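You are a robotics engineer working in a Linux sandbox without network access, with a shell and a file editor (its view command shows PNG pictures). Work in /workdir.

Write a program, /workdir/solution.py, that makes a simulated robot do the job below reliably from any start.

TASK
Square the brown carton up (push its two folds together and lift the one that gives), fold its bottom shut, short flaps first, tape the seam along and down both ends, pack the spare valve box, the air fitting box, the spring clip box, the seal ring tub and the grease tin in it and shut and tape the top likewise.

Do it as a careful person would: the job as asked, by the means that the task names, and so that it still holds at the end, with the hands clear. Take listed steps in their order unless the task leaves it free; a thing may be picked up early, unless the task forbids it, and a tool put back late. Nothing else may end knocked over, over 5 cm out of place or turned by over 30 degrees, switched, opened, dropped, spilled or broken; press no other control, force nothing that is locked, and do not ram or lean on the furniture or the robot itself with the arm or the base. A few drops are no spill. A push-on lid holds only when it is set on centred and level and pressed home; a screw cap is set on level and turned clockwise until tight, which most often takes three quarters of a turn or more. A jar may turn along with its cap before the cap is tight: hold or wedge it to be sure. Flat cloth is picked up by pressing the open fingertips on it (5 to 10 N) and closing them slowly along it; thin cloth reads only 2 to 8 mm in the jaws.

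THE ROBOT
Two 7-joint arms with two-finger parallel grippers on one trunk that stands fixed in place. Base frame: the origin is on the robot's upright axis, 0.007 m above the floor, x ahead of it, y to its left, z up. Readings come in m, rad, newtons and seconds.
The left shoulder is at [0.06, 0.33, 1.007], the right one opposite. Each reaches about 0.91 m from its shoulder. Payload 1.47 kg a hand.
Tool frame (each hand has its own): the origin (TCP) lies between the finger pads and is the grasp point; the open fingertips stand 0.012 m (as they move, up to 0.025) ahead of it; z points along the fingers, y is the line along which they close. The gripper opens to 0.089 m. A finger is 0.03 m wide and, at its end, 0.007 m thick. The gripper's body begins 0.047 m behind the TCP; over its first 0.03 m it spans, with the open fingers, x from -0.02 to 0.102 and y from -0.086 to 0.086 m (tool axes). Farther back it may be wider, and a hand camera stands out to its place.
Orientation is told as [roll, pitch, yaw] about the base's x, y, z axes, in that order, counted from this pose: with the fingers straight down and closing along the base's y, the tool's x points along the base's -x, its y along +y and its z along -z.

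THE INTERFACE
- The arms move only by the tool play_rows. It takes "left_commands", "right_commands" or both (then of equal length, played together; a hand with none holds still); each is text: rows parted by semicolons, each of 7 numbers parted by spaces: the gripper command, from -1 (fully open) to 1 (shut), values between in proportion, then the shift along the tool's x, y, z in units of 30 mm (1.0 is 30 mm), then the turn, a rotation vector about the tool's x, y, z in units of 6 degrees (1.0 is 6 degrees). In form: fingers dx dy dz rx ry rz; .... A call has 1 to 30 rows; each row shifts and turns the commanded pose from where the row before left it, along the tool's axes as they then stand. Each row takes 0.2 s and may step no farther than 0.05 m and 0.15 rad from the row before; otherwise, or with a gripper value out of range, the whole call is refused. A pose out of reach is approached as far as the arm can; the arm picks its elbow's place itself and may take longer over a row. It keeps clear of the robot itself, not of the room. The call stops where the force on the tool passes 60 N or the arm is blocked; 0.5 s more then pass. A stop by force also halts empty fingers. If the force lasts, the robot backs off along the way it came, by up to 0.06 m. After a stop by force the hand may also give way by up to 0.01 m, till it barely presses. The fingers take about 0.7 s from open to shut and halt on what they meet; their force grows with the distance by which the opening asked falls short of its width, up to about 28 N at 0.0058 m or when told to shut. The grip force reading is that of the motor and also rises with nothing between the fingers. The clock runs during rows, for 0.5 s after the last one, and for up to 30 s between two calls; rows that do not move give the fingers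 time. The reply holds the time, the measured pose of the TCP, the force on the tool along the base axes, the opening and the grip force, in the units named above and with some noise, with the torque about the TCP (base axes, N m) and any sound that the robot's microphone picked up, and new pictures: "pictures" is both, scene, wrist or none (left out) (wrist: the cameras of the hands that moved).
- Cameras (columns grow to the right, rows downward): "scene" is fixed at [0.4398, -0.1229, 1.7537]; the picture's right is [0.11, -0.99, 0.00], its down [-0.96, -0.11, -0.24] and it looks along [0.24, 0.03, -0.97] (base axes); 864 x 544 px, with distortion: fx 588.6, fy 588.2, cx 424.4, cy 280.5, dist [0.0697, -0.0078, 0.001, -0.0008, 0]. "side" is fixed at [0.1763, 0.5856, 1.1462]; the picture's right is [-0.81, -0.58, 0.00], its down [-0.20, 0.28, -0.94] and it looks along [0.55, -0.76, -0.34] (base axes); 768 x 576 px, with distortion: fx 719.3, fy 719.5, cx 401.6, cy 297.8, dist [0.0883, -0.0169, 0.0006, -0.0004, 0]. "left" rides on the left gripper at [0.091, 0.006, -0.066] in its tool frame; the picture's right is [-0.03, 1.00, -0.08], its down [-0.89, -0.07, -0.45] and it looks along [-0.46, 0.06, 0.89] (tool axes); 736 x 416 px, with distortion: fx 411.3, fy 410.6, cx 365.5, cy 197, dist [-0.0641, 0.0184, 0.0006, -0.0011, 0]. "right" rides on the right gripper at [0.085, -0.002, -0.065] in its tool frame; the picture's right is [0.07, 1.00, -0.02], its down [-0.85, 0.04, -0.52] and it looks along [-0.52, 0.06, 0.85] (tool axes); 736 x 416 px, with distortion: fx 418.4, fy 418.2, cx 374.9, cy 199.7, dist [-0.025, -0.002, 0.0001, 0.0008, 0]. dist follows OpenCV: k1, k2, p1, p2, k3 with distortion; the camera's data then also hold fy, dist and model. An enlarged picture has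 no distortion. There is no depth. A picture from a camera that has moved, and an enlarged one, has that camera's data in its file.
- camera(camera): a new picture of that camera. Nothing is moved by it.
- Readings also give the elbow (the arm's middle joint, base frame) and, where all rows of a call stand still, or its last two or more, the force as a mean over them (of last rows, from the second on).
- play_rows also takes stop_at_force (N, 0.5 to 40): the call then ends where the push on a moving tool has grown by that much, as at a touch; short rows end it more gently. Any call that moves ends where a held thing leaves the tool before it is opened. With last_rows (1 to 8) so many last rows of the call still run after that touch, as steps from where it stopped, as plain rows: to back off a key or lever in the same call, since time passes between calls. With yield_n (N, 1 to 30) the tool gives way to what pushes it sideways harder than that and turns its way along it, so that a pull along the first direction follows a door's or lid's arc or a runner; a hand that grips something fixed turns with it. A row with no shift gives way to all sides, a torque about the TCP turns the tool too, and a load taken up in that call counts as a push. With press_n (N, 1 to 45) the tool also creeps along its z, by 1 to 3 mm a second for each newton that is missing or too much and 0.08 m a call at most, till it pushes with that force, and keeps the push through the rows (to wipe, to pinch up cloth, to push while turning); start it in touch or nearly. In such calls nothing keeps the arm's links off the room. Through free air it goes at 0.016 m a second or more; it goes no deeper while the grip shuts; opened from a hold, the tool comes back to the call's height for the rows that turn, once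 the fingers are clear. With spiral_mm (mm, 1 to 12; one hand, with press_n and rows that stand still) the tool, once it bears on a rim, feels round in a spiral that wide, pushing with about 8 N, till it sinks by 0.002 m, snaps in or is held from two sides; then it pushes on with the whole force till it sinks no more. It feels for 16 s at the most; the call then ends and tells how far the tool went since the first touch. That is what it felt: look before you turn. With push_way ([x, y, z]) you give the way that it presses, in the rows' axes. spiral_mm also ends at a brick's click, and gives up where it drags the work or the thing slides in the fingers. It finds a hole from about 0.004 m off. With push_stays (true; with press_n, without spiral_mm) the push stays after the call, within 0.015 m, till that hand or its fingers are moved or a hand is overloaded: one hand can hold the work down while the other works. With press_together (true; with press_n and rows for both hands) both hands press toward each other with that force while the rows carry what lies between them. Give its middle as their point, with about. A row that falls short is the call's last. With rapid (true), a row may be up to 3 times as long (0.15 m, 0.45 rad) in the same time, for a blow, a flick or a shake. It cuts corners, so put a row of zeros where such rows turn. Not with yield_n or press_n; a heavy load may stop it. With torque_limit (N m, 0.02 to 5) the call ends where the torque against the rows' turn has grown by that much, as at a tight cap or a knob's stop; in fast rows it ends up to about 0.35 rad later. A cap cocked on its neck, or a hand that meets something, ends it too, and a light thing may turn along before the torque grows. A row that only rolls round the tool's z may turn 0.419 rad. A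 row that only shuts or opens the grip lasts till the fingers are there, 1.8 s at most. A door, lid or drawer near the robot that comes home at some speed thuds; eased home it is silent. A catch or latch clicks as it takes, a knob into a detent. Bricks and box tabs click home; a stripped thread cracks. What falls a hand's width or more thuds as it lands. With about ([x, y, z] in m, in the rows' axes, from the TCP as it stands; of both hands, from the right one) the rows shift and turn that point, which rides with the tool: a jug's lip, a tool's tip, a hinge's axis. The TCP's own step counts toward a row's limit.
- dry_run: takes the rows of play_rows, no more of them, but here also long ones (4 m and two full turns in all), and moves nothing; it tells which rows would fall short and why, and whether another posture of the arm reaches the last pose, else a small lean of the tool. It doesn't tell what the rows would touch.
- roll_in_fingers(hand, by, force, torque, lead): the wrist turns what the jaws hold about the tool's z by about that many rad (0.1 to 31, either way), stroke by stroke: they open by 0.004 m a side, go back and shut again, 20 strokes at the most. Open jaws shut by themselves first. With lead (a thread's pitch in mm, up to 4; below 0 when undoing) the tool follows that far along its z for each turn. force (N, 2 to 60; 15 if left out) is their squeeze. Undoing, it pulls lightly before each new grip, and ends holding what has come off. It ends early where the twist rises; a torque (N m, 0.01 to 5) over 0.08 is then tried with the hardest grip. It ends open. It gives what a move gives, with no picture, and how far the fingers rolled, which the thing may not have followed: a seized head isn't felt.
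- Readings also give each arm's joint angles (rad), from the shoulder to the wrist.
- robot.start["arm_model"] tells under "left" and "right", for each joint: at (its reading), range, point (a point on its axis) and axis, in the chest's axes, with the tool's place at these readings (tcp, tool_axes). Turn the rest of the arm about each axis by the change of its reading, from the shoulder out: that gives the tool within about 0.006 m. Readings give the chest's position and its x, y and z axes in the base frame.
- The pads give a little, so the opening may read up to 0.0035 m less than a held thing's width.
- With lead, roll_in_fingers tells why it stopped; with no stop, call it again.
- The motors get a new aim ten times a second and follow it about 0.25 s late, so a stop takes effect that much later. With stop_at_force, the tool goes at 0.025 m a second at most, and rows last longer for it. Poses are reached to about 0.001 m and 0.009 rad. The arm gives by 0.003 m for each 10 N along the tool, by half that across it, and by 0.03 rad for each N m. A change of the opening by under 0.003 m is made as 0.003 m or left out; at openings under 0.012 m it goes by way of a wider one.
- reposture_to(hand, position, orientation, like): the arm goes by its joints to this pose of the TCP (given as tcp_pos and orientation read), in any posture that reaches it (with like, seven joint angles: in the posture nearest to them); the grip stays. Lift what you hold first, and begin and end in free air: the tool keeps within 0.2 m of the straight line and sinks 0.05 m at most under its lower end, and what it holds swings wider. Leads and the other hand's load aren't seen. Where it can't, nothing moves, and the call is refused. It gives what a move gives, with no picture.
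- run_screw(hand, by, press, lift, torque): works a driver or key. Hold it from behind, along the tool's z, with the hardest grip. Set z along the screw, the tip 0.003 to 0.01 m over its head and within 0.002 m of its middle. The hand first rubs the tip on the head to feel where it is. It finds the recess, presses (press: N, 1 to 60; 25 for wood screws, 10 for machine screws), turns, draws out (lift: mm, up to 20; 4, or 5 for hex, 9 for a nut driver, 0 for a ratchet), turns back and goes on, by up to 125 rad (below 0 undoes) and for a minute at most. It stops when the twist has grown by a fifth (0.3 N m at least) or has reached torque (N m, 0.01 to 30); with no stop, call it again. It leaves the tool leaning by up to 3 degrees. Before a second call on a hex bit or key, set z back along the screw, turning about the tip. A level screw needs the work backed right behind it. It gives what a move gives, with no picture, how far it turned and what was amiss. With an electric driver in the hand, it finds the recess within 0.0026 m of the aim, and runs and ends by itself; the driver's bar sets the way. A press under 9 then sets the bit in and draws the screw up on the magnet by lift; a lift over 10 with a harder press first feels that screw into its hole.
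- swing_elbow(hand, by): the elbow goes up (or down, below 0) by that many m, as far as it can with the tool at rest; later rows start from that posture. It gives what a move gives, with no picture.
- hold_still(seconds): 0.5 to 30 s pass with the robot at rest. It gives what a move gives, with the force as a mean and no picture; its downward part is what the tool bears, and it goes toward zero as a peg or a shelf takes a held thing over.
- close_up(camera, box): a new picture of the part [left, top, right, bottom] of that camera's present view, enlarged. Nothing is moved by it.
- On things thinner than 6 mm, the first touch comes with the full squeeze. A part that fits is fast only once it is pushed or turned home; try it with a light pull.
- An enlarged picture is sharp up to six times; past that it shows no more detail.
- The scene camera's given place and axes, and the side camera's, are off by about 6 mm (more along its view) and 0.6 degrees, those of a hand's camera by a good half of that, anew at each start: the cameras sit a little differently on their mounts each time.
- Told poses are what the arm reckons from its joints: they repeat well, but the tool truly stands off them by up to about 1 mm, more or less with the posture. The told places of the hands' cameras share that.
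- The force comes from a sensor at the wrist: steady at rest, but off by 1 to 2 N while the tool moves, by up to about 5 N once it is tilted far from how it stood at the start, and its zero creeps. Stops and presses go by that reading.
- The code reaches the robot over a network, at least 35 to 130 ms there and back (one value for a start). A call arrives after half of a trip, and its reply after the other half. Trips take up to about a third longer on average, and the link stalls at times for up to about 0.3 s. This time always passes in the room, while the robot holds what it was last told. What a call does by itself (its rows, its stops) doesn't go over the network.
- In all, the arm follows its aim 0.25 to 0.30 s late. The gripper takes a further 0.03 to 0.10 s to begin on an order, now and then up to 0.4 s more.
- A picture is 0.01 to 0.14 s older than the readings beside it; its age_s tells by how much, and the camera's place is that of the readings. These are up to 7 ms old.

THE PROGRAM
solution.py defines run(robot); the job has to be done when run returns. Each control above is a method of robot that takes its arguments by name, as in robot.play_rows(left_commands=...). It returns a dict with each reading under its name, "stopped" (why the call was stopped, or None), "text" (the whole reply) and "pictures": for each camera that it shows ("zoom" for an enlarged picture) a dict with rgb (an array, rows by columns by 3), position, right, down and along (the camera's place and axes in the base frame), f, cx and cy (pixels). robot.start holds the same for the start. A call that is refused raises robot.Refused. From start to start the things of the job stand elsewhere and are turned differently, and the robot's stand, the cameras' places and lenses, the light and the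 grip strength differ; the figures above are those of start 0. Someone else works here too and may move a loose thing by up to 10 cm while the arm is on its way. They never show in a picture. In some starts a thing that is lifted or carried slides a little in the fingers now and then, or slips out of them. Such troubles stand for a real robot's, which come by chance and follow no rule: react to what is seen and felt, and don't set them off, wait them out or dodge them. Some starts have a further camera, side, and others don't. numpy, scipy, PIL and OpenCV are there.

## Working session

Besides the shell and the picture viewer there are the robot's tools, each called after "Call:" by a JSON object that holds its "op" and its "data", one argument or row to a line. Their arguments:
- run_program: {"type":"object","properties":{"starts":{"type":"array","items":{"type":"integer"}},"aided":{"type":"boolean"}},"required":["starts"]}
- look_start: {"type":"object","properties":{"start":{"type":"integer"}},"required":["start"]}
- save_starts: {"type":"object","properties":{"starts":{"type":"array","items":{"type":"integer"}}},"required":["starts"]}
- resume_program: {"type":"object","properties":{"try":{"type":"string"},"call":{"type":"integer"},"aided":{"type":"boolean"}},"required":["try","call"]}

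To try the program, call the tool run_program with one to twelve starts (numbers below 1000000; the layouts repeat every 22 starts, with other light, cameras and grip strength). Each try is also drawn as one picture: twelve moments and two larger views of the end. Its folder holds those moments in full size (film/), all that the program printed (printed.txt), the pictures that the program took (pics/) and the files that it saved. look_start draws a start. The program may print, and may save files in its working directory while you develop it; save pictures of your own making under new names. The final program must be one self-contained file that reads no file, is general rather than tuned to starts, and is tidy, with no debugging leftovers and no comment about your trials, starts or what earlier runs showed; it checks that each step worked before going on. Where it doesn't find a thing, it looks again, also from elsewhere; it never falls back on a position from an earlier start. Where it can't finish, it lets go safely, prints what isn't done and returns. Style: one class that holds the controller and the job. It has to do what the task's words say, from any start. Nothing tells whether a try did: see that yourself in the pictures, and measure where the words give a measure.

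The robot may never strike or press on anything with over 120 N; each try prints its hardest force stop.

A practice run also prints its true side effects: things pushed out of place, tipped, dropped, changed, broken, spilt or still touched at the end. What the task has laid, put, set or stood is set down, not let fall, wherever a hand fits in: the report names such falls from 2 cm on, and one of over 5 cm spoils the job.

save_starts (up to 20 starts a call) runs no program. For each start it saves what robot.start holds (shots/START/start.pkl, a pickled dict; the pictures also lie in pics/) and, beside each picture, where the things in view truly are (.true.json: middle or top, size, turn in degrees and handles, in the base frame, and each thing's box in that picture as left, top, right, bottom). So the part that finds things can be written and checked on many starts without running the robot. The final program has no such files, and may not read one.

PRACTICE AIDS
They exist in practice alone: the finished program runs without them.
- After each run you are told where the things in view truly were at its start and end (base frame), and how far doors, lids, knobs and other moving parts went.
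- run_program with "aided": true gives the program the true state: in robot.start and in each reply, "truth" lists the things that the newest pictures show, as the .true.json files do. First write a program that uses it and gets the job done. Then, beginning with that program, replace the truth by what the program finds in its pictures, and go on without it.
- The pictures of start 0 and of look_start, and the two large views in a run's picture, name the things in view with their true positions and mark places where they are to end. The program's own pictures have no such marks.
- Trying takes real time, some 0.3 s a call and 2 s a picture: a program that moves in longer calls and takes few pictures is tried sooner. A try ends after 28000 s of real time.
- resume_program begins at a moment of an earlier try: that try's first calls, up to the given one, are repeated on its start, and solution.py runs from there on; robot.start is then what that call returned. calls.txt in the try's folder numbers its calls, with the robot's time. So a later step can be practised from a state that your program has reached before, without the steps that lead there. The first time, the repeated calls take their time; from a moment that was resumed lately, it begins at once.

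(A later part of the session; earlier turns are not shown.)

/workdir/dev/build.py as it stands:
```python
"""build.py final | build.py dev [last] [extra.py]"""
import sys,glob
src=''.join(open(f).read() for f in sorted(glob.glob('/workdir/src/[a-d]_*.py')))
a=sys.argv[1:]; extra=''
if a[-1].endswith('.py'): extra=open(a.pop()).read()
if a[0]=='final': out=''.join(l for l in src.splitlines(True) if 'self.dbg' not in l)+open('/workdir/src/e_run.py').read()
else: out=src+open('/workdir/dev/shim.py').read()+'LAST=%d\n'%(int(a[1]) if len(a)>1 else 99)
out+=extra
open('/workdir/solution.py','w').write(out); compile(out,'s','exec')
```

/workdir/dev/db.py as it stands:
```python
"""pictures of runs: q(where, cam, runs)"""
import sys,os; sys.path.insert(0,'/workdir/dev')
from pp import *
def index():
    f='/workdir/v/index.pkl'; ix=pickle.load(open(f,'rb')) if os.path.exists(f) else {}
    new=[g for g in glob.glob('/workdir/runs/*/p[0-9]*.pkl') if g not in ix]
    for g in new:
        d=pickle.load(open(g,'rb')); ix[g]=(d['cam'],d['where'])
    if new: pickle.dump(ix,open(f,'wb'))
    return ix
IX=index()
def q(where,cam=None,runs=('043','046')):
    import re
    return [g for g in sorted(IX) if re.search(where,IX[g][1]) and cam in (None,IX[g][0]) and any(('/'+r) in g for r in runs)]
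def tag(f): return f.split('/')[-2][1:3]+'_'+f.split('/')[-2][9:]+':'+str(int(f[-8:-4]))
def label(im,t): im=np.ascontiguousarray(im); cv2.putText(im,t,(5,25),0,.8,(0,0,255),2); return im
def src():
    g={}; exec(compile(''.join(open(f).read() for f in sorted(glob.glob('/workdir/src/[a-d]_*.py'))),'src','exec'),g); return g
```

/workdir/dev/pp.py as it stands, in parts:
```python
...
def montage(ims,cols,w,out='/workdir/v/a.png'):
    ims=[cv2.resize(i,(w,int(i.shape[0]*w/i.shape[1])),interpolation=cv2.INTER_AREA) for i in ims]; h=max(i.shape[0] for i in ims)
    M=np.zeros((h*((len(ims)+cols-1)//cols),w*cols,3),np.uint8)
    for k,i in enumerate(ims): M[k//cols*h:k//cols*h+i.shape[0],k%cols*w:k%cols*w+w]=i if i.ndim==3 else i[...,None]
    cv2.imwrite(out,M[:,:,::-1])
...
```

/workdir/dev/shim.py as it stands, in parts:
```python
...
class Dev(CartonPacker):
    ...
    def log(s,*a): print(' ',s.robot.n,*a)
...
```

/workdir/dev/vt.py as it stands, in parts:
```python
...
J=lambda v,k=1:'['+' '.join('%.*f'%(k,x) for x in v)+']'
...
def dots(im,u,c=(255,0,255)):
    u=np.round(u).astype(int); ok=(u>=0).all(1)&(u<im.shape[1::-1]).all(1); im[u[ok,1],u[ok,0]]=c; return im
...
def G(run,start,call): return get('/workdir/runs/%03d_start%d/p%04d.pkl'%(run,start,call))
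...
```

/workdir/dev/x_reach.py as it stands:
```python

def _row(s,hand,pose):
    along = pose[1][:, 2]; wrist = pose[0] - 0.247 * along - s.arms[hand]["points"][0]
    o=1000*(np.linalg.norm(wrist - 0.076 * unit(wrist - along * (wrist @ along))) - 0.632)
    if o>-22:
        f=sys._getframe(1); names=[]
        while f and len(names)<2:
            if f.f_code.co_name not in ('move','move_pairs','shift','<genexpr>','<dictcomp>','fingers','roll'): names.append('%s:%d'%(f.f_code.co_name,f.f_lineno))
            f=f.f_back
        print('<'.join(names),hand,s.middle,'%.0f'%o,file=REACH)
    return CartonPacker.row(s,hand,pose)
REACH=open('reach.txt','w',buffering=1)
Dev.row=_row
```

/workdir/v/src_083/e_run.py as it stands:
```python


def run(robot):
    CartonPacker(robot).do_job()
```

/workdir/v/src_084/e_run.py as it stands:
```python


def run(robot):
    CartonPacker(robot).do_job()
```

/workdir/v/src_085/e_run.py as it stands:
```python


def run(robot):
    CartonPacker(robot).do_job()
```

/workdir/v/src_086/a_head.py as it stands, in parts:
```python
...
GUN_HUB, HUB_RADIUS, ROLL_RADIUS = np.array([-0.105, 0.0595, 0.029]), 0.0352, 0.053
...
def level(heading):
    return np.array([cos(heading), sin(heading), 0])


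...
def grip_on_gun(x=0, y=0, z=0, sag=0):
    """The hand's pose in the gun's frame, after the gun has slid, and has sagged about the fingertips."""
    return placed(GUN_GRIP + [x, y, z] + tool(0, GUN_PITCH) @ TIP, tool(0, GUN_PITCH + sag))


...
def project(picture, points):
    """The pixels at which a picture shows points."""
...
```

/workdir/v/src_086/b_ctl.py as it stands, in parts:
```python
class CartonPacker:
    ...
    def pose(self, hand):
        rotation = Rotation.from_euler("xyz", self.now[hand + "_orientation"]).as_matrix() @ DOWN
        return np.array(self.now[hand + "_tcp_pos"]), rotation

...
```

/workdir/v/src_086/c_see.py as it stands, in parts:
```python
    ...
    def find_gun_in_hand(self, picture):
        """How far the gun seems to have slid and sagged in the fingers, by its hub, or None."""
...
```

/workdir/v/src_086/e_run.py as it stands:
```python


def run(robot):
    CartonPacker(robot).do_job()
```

View /workdir/v/a.png

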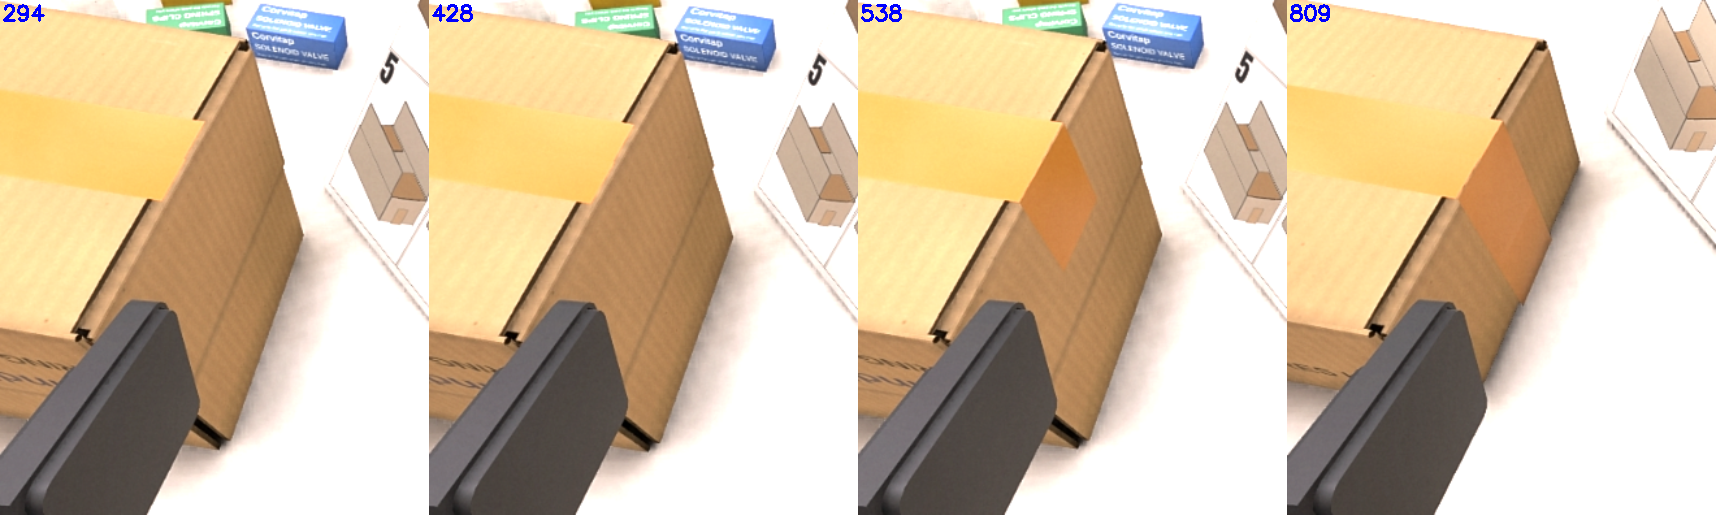

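```bash
cd /workdir && python3 dev/build.py dev 4 dev/x_reach.py && grep -H "tape False" runs/07[689]*/log.txt runs/080*/log.txt | cut -c1-110
```

```text
runs/076_start203/log.txt:  208 tape False [0.04 0.00 0.01]
runs/078_start247/log.txt:  884 tape False [0.03 0.07 0.78]
runs/079_start225/log.txt:  683 tape False [0.01 0.02 0.02]
runs/079_start225/log.txt:  691 tape False [0.01 0.01 0.02]
runs/079_start225/log.txt:  699 tape False [0.02 0.02 0.03]
runs/079_start225/log.txt:  707 tape False [0.00 0.02 0.02]
runs/079_start225/log.txt:  715 tape False [0.01 0.02 0.03]
runs/080_start139/log.txt:  1062 tape False [0.02 0.02 0.01]
runs/080_start139/log.txt:  1070 tape False [0.01 0.01 0.02]
```

Call:
{"op": "run_program", "data": {
  "starts": [353]
}}

```text
start 353: the program ran to its end; ended at 807 s after 449 calls; force stops 0; side effects: none; picture: runs/089_start353/film.png
truly, at the start (base frame, m): brown carton middle [0.677, -0.207, 0.77], turned -86.0 degrees; spare valve box middle [0.874, 0.18, 0.786], turned -32.0 degrees; brown carton inside top [0.632, -0.21, 0.857], turned -86.0 degrees; air fitting box middle [0.596, 0.119, 0.784], turned 115.0 degrees; spring clip box middle [0.73, 0.128, 0.783], turned -167.0 degrees; seal ring tub middle [0.687, 0.294, 0.789], turned 78.0 degrees; grease tin middle [0.593, 0.012, 0.785], turned 86.0 degrees; brown carton left bottom flap middle [0.585, -0.178, 0.777], turned to 0.0 degrees (shut 90.0, open 0.0); brown carton front bottom flap middle [0.583, -0.213, 0.77], turned to -0.0 degrees (shut 90.0, open 0.0); brown carton left wall middle [0.674, -0.172, 0.777], turned to 2.0 degrees (shut 90.0, open 0.0); brown carton back bottom flap middle [0.595, -0.382, 0.78], turned to 0.0 degrees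 (shut 90.0, open 0.0); brown carton right bottom flap middle [0.601, -0.417, 0.773], turned to -0.0 degrees (shut 90.0, open 0.0); brown carton back wall middle [0.688, -0.376, 0.78], turned to 178.0 degrees (shut 90.0, open 0.0); brown carton left top flap middle [0.764, -0.165, 0.777], turned to 0.0 degrees (shut 90.0, open 0.0); brown carton front top flap middle [0.77, -0.2, 0.77], turned to -0.0 degrees (shut 90.0, open 0.0); brown carton right wall middle [0.691, -0.411, 0.773], turned to 2.0 degrees (shut 90.0, open 0.0)
truly, at the end (base frame, m): brown carton middle [0.624, -0.128, 0.905], turned -32.0 degrees; spare valve box middle [0.874, 0.18, 0.786], turned -32.0 degrees; brown carton inside top [0.669, -0.054, 0.95], turned -32.0 degrees; air fitting box middle [0.789, 0.306, 0.784], turned 178.0 degrees; spring clip box middle [0.774, 0.23, 0.783], turned 172.0 degrees; seal ring tub middle [0.687, 0.294, 0.789], turned 78.0 degrees; grease tin middle [0.656, 0.213, 0.785], turned 105.0 degrees; brown carton left bottom flap middle [0.602, -0.012, 0.952], turned to 90.0 degrees (shut 90.0, open 0.0); brown carton left wall middle [0.565, 0.01, 0.905], turned to 90.3 degrees (shut 90.0, open 0.0); brown carton back bottom flap middle [0.691, -0.016, 0.955], turned to 90.3 degrees (shut 90.0, open 0.0)
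truly, parts that move: brown carton left bottom flap turns from 90 (shut) to 0 (open) degrees: 0 at the start, 0 to 98.5 on the way, 90 at the end; brown carton front bottom flap turns from 90 (shut) to 0 (open) degrees: -0 at the start, -0 to 90.3 on the way, 90.2 at the end; brown carton left wall turns from 90 (shut) to 0 (open) degrees: 2 at the start, 2 to 106 on the way, 90.3 at the end; brown carton back bottom flap turns from 90 (shut) to 0 (open) degrees: 0 at the start, -0.8 to 90.3 on the way, 90.3 at the end; brown carton right bottom flap turns from 90 (shut) to 0 (open) degrees: -0 at the start, -0 to 96.9 on the way, 90 at the end; brown carton back wall turns from 90 (shut) to 0 (open) degrees: 178 at the start, 45 to 178 on the way, 89.7 at the end; brown carton left top flap turns from 90 (shut) to 0 (open) degrees: 0 at the start, 0 to 0 on the way, 0 at the end; brown carton front top flap turns from 90 (shut) to 0 (open) degrees: -0 at the start, -1.1 to 1.9 on the way, 0.1 at the end
```

```bash
cd /workdir && cp v/final_087.py solution.py; sed -n '/STEP 4/,$p' runs/089_start353/log.txt | cut -c1-150; grep "lay_strip\|raise_gun" runs/089_start353/trace.txt | sed 's/ l p.* r p/ r p/; s/<tape_seam:[0-9]*//' | awk '/raise_gun/{k=0} {if(k++<10) print}' | cut -c1-190
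```

```text
STEP 4 tape_seam call 194 t 363
  197 carton 0.4 moved [2.3 -2.2] 1.0 share 0.84
  199 gun ('[822 -553]', 17, 1)
  201 gun ('[820 -554]', 17, 1)
  205 inhand [0.1 -0.3 0.3 -0.5]
  209 inhand [4.9 -0.9 0.8 13.3]
! 219 the tape was not heard to unroll lay_strip:1779<tape_seam:1815
  231 carton 0.4 moved [0.3 -0.2] -0.1 share 0.84
  233 gun ('[831 -548]', 18, 1)
  235 gun ('[829 -550]', 18, 1)
  239 inhand [0.1 -0.0 -0.2 0.0]
  243 inhand [4.2 -0.7 0.6 11.8]
! 253 the tape was not heard to unroll lay_strip:1779<tape_seam:1815
  265 carton 0.4 moved [0.3 -0.2] 0.0 share 0.84
  267 gun ('[834 -547]', 18, 1)
  269 gun ('[832 -548]', 18, 1)
  273 inhand [1.9 -0.3 1.0 1.7]
  277 inhand False
! 277 the tape gun sits askew in the fingers measure_gun_in_hand:1625<raise_gun:1761<tape_seam:1814
  289 carton 0.3 moved [0.4 -0.3] -0.0 share 0.84
  291 gun None
  293 gun ('[876 -536]', 17, 1)
  295 gun ('[877 -536]', 17, 1)
  299 inhand [0.2 0.3 -0.1 -0.3]
  303 inhand [5.6 -0.9 0.4 13.0]
! 314 the tape was not heard to unroll lay_strip:1779<tape_seam:1815
  326 carton 0.3 moved [-0.2 0.0] 0.0 share 0.84
  328 gun None
  330 gun ('[833 -548]', 17, 1)
  332 gun ('[834 -548]', 17, 1)
  336 inhand [1.3 0.2 0.4 0.6]
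  340 inhand [5.9 -1.2 0.9 13.7]
  379 carton 0.2 moved [0.2 -1.0] 0.0 share 0.95
  379 tape False [0.03 0.49 0.46 0.03 0.04 0.02 0.05 0.01 0.03 0.04 0.06 0.05]
  393 carton 0.2 moved [0.7 0.5] -0.0 share 0.84
  395 gun ('[829 -549]', 17, 1)
  397 gun ('[828 -551]', 17, 1)
  401 inhand [1.1 -0.3 0.6 1.8]
  405 inhand [4.7 0.2 0.6 12.3]
  442 carton 0.2 moved [-0.1 -0.5] 0.0 share 0.94
  442 tape True [0.33 0.41 0.51 0.52 0.54 0.56 0.53 0.52 0.43 0.35 0.28 0.16]
  446 tape True [1.00 0.95 0.94]
  449 tape True [0.44 0.32 0.21]
207 389 raise_gun:1759 r p[696 -375 1033] F[-0.3 -0.4 -4.2] o21.9/28 q[-0.2 0.3 -0.1 1.7 1.1 1.1 1.2] 
208 391 travel:555<raise_gun:1760 r p[720 -298 1131] F[0.1 -0.7 -4.4] o21.9/28 q[-0.9 0.4 0.9 1.6 0.6 0.9 1.7] 
209 391 measure_gun_in_hand:1623<raise_gun:1761 right
210 392 hold_seam:1551<lay_strip:1770 l p[601 -7 980] F[-6.7 4.1 19.9] o0.0/23 q[0.5 0.3 0.1 1.7 -0.0 0.7 1.6] 
211 396 lay_strip:1771 r p[811 -137 1097] F[0.0 -0.3 -4.3] o21.9/28 q[-0.1 0.8 0.6 0.8 -0.0 1.0 2.3] 
212 396 roll_on_wall:1725<lay_strip:1775 r p[796 -129 1096] F[0.0 -0.9 -4.5] o21.9/28 q[-0.1 0.7 0.6 1.0 0.0 0.9 2.3] 
213 397 roll:1753<roll_on_wall:1730<lay_strip:1775 r p[786 -122 1097] F[0.7 -1.1 -4.2] o21.9/28 q[-0.2 0.7 0.6 1.1 0.0 0.9 2.3] 
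214 399 roll:1753<roll_on_wall:1730<lay_strip:1775 r p[778 -119 1098] F[5.4 -2.9 -4.0] o21.9/28 q[-0.2 0.6 0.6 1.2 0.0 0.8 2.3] 
215 399 roll:1753<roll_on_wall:1730<lay_strip:1775 r p[778 -119 1097] F[5.4 -3.4 -4.5] o22.4/28 q[-0.2 0.6 0.6 1.2 0.0 0.8 2.3] 
216 402 roll:1753<lay_strip:1776 r p[748 -99 1161] F[2.4 -1.9 -1.1] o21.9/28 q[-0.2 0.5 0.6 1.3 -0.0 0.8 2.3] 
217 403 roll:1753<roll_on_seam:1743<lay_strip:1777 r p[742 -97 1162] F[3.5 -2.3 3.3] o21.9/28 q[-0.2 0.4 0.6 1.3 -0.0 0.8 2.3] 
218 405 roll:1753<roll_on_seam:1743<lay_strip:1777 r p[711 -76 1163] F[1.2 -1.6 4.9] o21.9/28 q[-0.2 0.3 0.6 1.4 0.0 0.7 2.3] 
241 447 raise_gun:1759 r p[697 -377 1033] F[0.0 -0.7 -4.2] o21.9/27 q[-0.2 0.3 -0.1 1.7 1.1 1.1 1.2] 
242 449 travel:555<raise_gun:1760 r p[720 -298 1131] F[-0.2 -0.7 -4.5] o21.9/28 q[-0.9 0.4 0.9 1.6 0.6 0.9 1.7] 
243 449 measure_gun_in_hand:1623<raise_gun:1761 right
244 450 hold_seam:1551<lay_strip:1770 l p[601 -8 980] F[-6.6 2.9 20.7] o0.0/22 q[0.5 0.3 0.1 1.7 -0.0 0.7 1.6] 
245 453 lay_strip:1771 r p[811 -139 1097] F[-0.7 -0.1 -3.9] o21.9/27 q[-0.1 0.8 0.6 0.9 0.0 1.0 2.2] 
246 454 roll_on_wall:1725<lay_strip:1775 r p[796 -130 1098] F[0.6 -0.5 -4.0] o21.9/28 q[-0.2 0.7 0.6 1.0 0.0 0.9 2.2] 
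247 455 roll:1753<roll_on_wall:1730<lay_strip:1775 r p[787 -123 1097] F[1.6 -1.6 -4.3] o21.9/27 q[-0.2 0.7 0.6 1.1 0.1 0.8 2.2] 
248 456 roll:1753<roll_on_wall:1730<lay_strip:1775 r p[779 -120 1098] F[5.4 -2.8 -4.3] o21.9/28 q[-0.2 0.6 0.6 1.2 0.1 0.8 2.2] 
249 457 roll:1753<roll_on_wall:1730<lay_strip:1775 r p[778 -119 1099] F[6.3 -3.4 -3.8] o22.4/28 q[-0.2 0.6 0.6 1.2 0.1 0.8 2.2] 
250 460 roll:1753<lay_strip:1776 r p[749 -99 1162] F[2.0 -2.0 0.3] o21.9/28 q[-0.2 0.5 0.6 1.3 -0.0 0.8 2.3] 
251 461 roll:1753<roll_on_seam:1743<lay_strip:1777 r p[744 -97 1162] F[4.4 -2.5 4.1] o21.9/28 q[-0.2 0.4 0.6 1.3 0.0 0.7 2.3] 
252 463 roll:1753<roll_on_seam:1743<lay_strip:1777 r p[712 -76 1163] F[1.3 -1.0 6.6] o21.9/28 q[-0.2 0.3 0.6 1.5 0.0 0.7 2.3] 
275 504 raise_gun:1759 r p[695 -375 1038] F[-1.5 0.1 3.3] o23.1/17 q[-0.2 0.3 -0.1 1.7 1.1 1.1 1.2] 
276 505 travel:555<raise_gun:1760 r p[720 -298 1131] F[0.2 -0.6 -4.4] o21.9/28 q[-0.9 0.4 0.9 1.5 0.6 0.9 1.7] 
277 505 measure_gun_in_hand:1623<raise_gun:1761 right
301 547 raise_gun:1759 r p[696 -376 1032] F[0.3 -0.6 -4.4] o21.9/28 q[-0.2 0.3 -0.1 1.7 1.1 1.1 1.2] 
302 550 travel:555<raise_gun:1760 r p[720 -298 1130] F[0.0 -0.5 -4.0] o21.9/28 q[-0.9 0.4 0.9 1.6 0.6 0.9 1.7] 
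303 550 measure_gun_in_hand:1623<raise_gun:1761 right
304 551 hold_seam:1551<lay_strip:1770 l p[602 -9 980] F[-4.3 2.6 14.9] o0.0/23 q[0.5 0.3 0.1 1.8 -0.0 0.7 1.6] 
305 552 hold_seam:1551<lay_strip:1770 l p[602 -9 980] F[-8.5 4.7 19.7] o0.0/23 q[0.5 0.3 0.1 1.8 -0.0 0.7 1.6] 
306 554 lay_strip:1771 r p[811 -137 1095] F[0.4 -0.5 -4.6] o21.9/27 q[-0.1 0.8 0.6 0.9 -0.0 1.0 2.2] 
307 555 roll_on_wall:1725<lay_strip:1775 r p[796 -129 1096] F[1.0 -0.8 -4.2] o21.9/28 q[-0.1 0.7 0.6 1.0 0.0 0.9 2.3] 
308 556 roll:1753<roll_on_wall:1730<lay_strip:1775 r p[786 -124 1097] F[1.4 -1.4 -4.0] o21.9/28 q[-0.2 0.7 0.6 1.1 0.0 0.9 2.3] 
309 557 roll:1753<roll_on_wall:1730<lay_strip:1775 r p[778 -119 1097] F[5.0 -3.3 -4.8] o21.9/28 q[-0.2 0.6 0.6 1.2 0.0 0.8 2.2] 
310 558 roll:1753<roll_on_wall:1730<lay_strip:1775 r p[775 -118 1098] F[6.8 -3.6 -4.4] o22.4/28 q[-0.2 0.6 0.6 1.2 0.0 0.8 2.2] 
311 561 roll:1753<lay_strip:1776 r p[749 -100 1162] F[2.8 -2.2 -0.6] o21.9/28 q[-0.2 0.5 0.6 1.3 -0.0 0.8 2.3] 
312 562 roll:1753<roll_on_seam:1743<lay_strip:1777 r p[743 -97 1161] F[3.9 -3.1 3.2] o21.9/28 q[-0.2 0.4 0.6 1.3 -0.0 0.7 2.3] 
338 606 raise_gun:1759 r p[697 -375 1033] F[0.0 -1.1 -4.9] o21.9/28 q[-0.2 0.3 -0.1 1.7 1.1 1.0 1.2] 
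339 609 travel:555<raise_gun:1760 r p[721 -297 1130] F[0.1 -0.7 -4.4] o21.9/28 q[-0.9 0.4 0.9 1.5 0.6 0.9 1.7] 
340 609 measure_gun_in_hand:1623<raise_gun:1761 right
341 610 hold_seam:1551<lay_strip:1770 l p[603 -9 980] F[-6.8 4.6 20.6] o0.0/23 q[0.5 0.3 0.1 1.8 -0.0 0.7 1.6] 
342 613 lay_strip:1771 r p[811 -140 1098] F[0.0 -0.5 -4.4] o21.9/28 q[-0.1 0.8 0.6 0.9 0.0 1.0 2.2] 
343 614 roll_on_wall:1725<lay_strip:1775 r p[796 -130 1097] F[0.1 -0.7 -4.3] o21.9/28 q[-0.2 0.7 0.6 1.0 0.0 0.9 2.3] 
344 616 roll:1753<roll_on_wall:1730<lay_strip:1775 r p[786 -123 1097] F[1.1 -1.3 -4.4] o21.9/28 q[-0.2 0.7 0.6 1.1 0.0 0.9 2.3] 
345 617 roll:1753<roll_on_wall:1730<lay_strip:1775 r p[778 -120 1098] F[4.8 -3.4 -4.6] o21.9/28 q[-0.2 0.6 0.6 1.2 0.0 0.8 2.2] 
346 617 roll:1753<roll_on_wall:1730<lay_strip:1775 r p[777 -119 1098] F[6.0 -3.7 -5.1] o22.4/27 q[-0.2 0.6 0.6 1.2 0.0 0.8 2.2] 
347 620 roll:1753<lay_strip:1776 r p[749 -101 1161] F[2.2 -1.9 -1.3] o21.9/28 q[-0.2 0.5 0.6 1.3 -0.0 0.8 2.3] 
348 621 roll:1753<roll_on_seam:1743<lay_strip:1777 r p[743 -98 1160] F[4.5 -2.9 3.5] o21.9/28 q[-0.2 0.4 0.6 1.3 -0.0 0.7 2.3] 
349 623 roll:1753<roll_on_seam:1743<lay_strip:1777 r p[712 -76 1163] F[1.6 -0.7 4.8] o21.9/28 q[-0.2 0.3 0.6 1.5 0.0 0.7 2.3] heard: rip
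403 726 raise_gun:1759 r p[698 -378 1035] F[0.6 -0.9 -4.3] o21.9/28 q[-0.2 0.3 -0.1 1.7 1.1 1.0 1.2] 
404 728 travel:555<raise_gun:1760 r p[722 -300 1131] F[0.4 -0.9 -3.9] o21.9/28 q[-0.9 0.4 0.9 1.5 0.6 0.9 1.7] 
405 728 measure_gun_in_hand:1623<raise_gun:1761 right
406 729 hold_seam:1551<lay_strip:1770 l p[602 -11 980] F[-7.9 4.1 19.8] o0.0/22 q[0.5 0.3 0.0 1.7 -0.0 0.7 1.6] 
407 731 lay_strip:1771 r p[813 -139 1097] F[0.5 -1.3 -4.1] o21.9/28 q[-0.1 0.8 0.6 0.9 0.0 0.9 2.2] 
408 732 roll_on_wall:1725<lay_strip:1775 r p[798 -130 1096] F[0.1 -1.1 -4.1] o21.9/28 q[-0.2 0.7 0.6 1.1 0.1 0.9 2.2] 
409 733 roll:1753<roll_on_wall:1730<lay_strip:1775 r p[788 -124 1097] F[0.5 -0.7 -4.1] o21.9/27 q[-0.2 0.7 0.6 1.1 0.1 0.8 2.2] 
410 734 roll:1753<roll_on_wall:1730<lay_strip:1775 r p[779 -120 1098] F[4.0 -3.0 -4.1] o21.9/28 q[-0.2 0.6 0.6 1.2 0.1 0.8 2.2] 
411 735 roll:1753<roll_on_wall:1730<lay_strip:1775 r p[776 -119 1098] F[6.2 -3.6 -4.3] o22.4/28 q[-0.2 0.6 0.7 1.3 0.1 0.7 2.2] 
412 738 roll:1753<lay_strip:1776 r p[750 -100 1162] F[2.2 -1.9 -0.4] o21.9/28 q[-0.2 0.5 0.6 1.3 0.0 0.7 2.3] heard: rip, rip
413 739 roll:1753<roll_on_seam:1743<lay_strip:1777 r p[745 -98 1161] F[4.7 -2.7 2.7] o21.9/28 q[-0.2 0.4 0.6 1.4 0.0 0.7 2.3] 
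414 740 roll:1753<roll_on_seam:1743<lay_strip:1777 r p[714 -77 1164] F[1.6 -1.5 6.7] o22.4/27 q[-0.2 0.3 0.7 1.5 0.1 0.7 2.3] heard: rip
```

```bash
cd /workdir; python3 - <<'E'
import glob,re,numpy as np
out=[]
for f in sorted(glob.glob('/workdir/runs/08[2-9]*/log.txt')):
    t=open(f).read(); v=[[float(x) for x in m.split()] for m in re.findall(r'inhand \[([^]]*)\]',t)]
    out.append('%s:%s%s'%(f.split('/')[-2].replace('_start','_'),[round(x[3]) for x in v[1::2]][:3],'!'*t.count('not heard')))
print(' '.join(out))
E
grep -c "not heard" runs/*/log.txt | grep -v ":0"
```

```text
082_300:[1, 1] 082_301:[1, 0] 082_302:[2] 082_303:[1, 4] 082_304:[0, 0] 082_305:[10] 082_306:[0, 0] 082_307:[0, -1, -1] 082_308:[7, 8] 082_309:[1, 1, 0] 082_310:[1, 2] 083_302:[2, 6] 083_305:[11, 10] 083_311:[10, 8] 083_312:[8, 8] 083_313:[3, 4] 083_314:[1, 1] 083_315:[11, 15] 083_316:[8, 9] 083_317:[1, 0] 083_318:[8, 3] 083_319:[11, 9] 083_320:[8, 9] 084_321:[1, 1] 084_322:[3, 0] 084_323:[8, 8] 084_324:[0, 7, 7] 084_325:[-1, 5] 084_326:[0, 0] 084_327:[10, 8] 084_328:[0, 1] 084_329:[11] 084_330:[2, 2] 084_331:[6] 084_332:[0, 1] 085_189:[] 085_200:[0, 0] 085_205:[9, 8] 085_237:[0, 0] 085_247:[1, 0] 085_314:[8, 1] 085_321:[1, 3] 085_324:[8, 12] 085_329:[10, 11] 085_331:[2, 2] 086_189:[1, 0] 089_353:[13, 12, 0]!!!
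runs/089_start353/log.txt:3
```

```bash
cd /workdir && grep -h "inhand \[" runs/08[2-5]*/log.txt | awk '{gsub(/[][]/,""); if($6>5) printf "(%s %s %s) ", $3,$4,$6}'; echo; cd dev && cat > t58.py <<'E'
from vt import *
def last(run,st):
    return [int(l.split()[0]) for l in open('/workdir/runs/%03d_start%d/log.txt'%(run,st)) if 'inhand' in l]
ims=[]
for run,st,k in ((89,353,0),(89,353,1),(83,315,2),(83,315,3),(83,305,0),(83,305,1)):
    d=G(run,st,last(run,st)[k]); s=d['s']; p=d['pic']
    if not hasattr(s,'now'): print(d.keys())
    slip=s.find_gun_in_hand(p); position,rotation=s.pose('right'); place,axes=grip_on_gun(*slip); W=lambda P:position+(P-place)@axes@rotation.T
    im=np.clip(p['rgb']*1.6,0,255).astype(np.uint8); R=np.array([level(a) for a in range(0,360,1)])
    for r in (HUB_RADIUS,ROLL_RADIUS): dots(im,project(p,W(GUN_HUB+r*R)),(0,255,0))
    dots(im,project(p,W(GUN_HUB*[1,1,-1]+ROLL_RADIUS*R)),(0,255,255))
    ims.append(label(im,'%d %s'%(st,J(slip*[1e3,1e3,1e3,1]))))
montage(ims,2,700)
E
python3 t58.py
```

```text
(-0.1 0.0 9.7) (0.7 1.0 7.3) (1.7 1.1 8.4) (1.7 0.8 5.6) (-0.1 -0.0 11.2) (-1.0 -0.5 10.2) (2.9 -0.5 9.6) (0.4 -0.4 8.2) (2.7 -1.6 5.8) (5.1 -1.5 7.7) (5.0 -1.7 7.6) (0.9 0.6 8.5) (-0.0 0.9 8.7) (1.8 -1.7 11.1) (3.6 -1.1 15.4) (0.7 0.2 8.4) (-2.0 0.5 8.7) (3.4 0.5 7.6) (-0.4 0.2 10.6) (-0.8 -0.1 9.2) (-0.6 0.8 8.2) (0.8 0.8 9.4) (-0.3 0.3 7.8) (-0.3 0.5 8.4) (0.6 0.5 7.1) (-0.3 0.3 7.2) (2.7 1.8 10.0) (0.5 1.7 8.3) (4.4 -1.0 11.1) (0.2 -0.8 6.3) (1.0 0.4 8.9) (-0.2 0.5 7.9) (-0.1 -0.1 8.1) (-0.9 0.0 7.6) (-1.5 0.6 8.1) (-0.3 0.8 12.0) (4.4 -0.3 9.9) (4.8 -0.6 11.4) 
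dict_keys(['pic', 'cam', 'where', 'truth', 'state', 'pose', 'file', 's', 'T', 'cal'])Traceback (most recent call last):
  File "/workdir/dev/t58.py", line 8, in <module>
    slip=s.find_gun_in_hand(p); position,rotation=s.pose('right'); place,axes=grip_on_gun(*slip); W=lambda P:position+(P-place)@axes@rotation.T
  File "src", line 822, in find_gun_in_hand
  File "src", line 479, in pose
AttributeError: 'CartonPacker' object has no attribute 'now'. Did you mean: 'row'?
```

View /workdir/v/a.png

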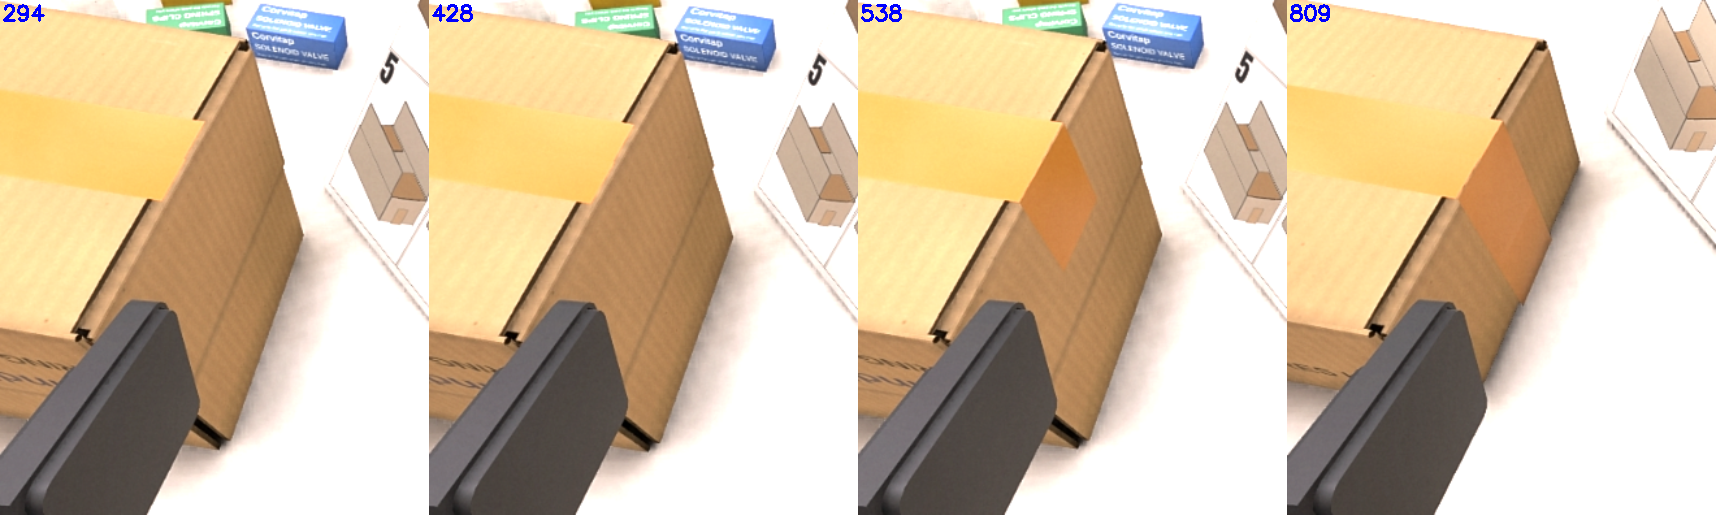

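```bash
cd /workdir/dev && grep -n "pose=" shim.py | cut -c1-260; sed -i "s/    if not hasattr(s,'now'): print(d.keys())/    s.pose=lambda h,d=d: d['pose'][h] if isinstance(d['pose'],dict) else d['pose']/" t58.py && python3 t58.py && echo ok
```

```text
26:                pickle.dump(dict(pic=p,cam=k['camera'],where=where,truth=r.get('truth'),state={k:v for k,v in P.__dict__.items() if k not in ('robot','now','dbg','dbg0')},pose={h:P.pose(h) for h in HANDS}),open('p%04d.pkl'%s.n,'wb'))
ok
```

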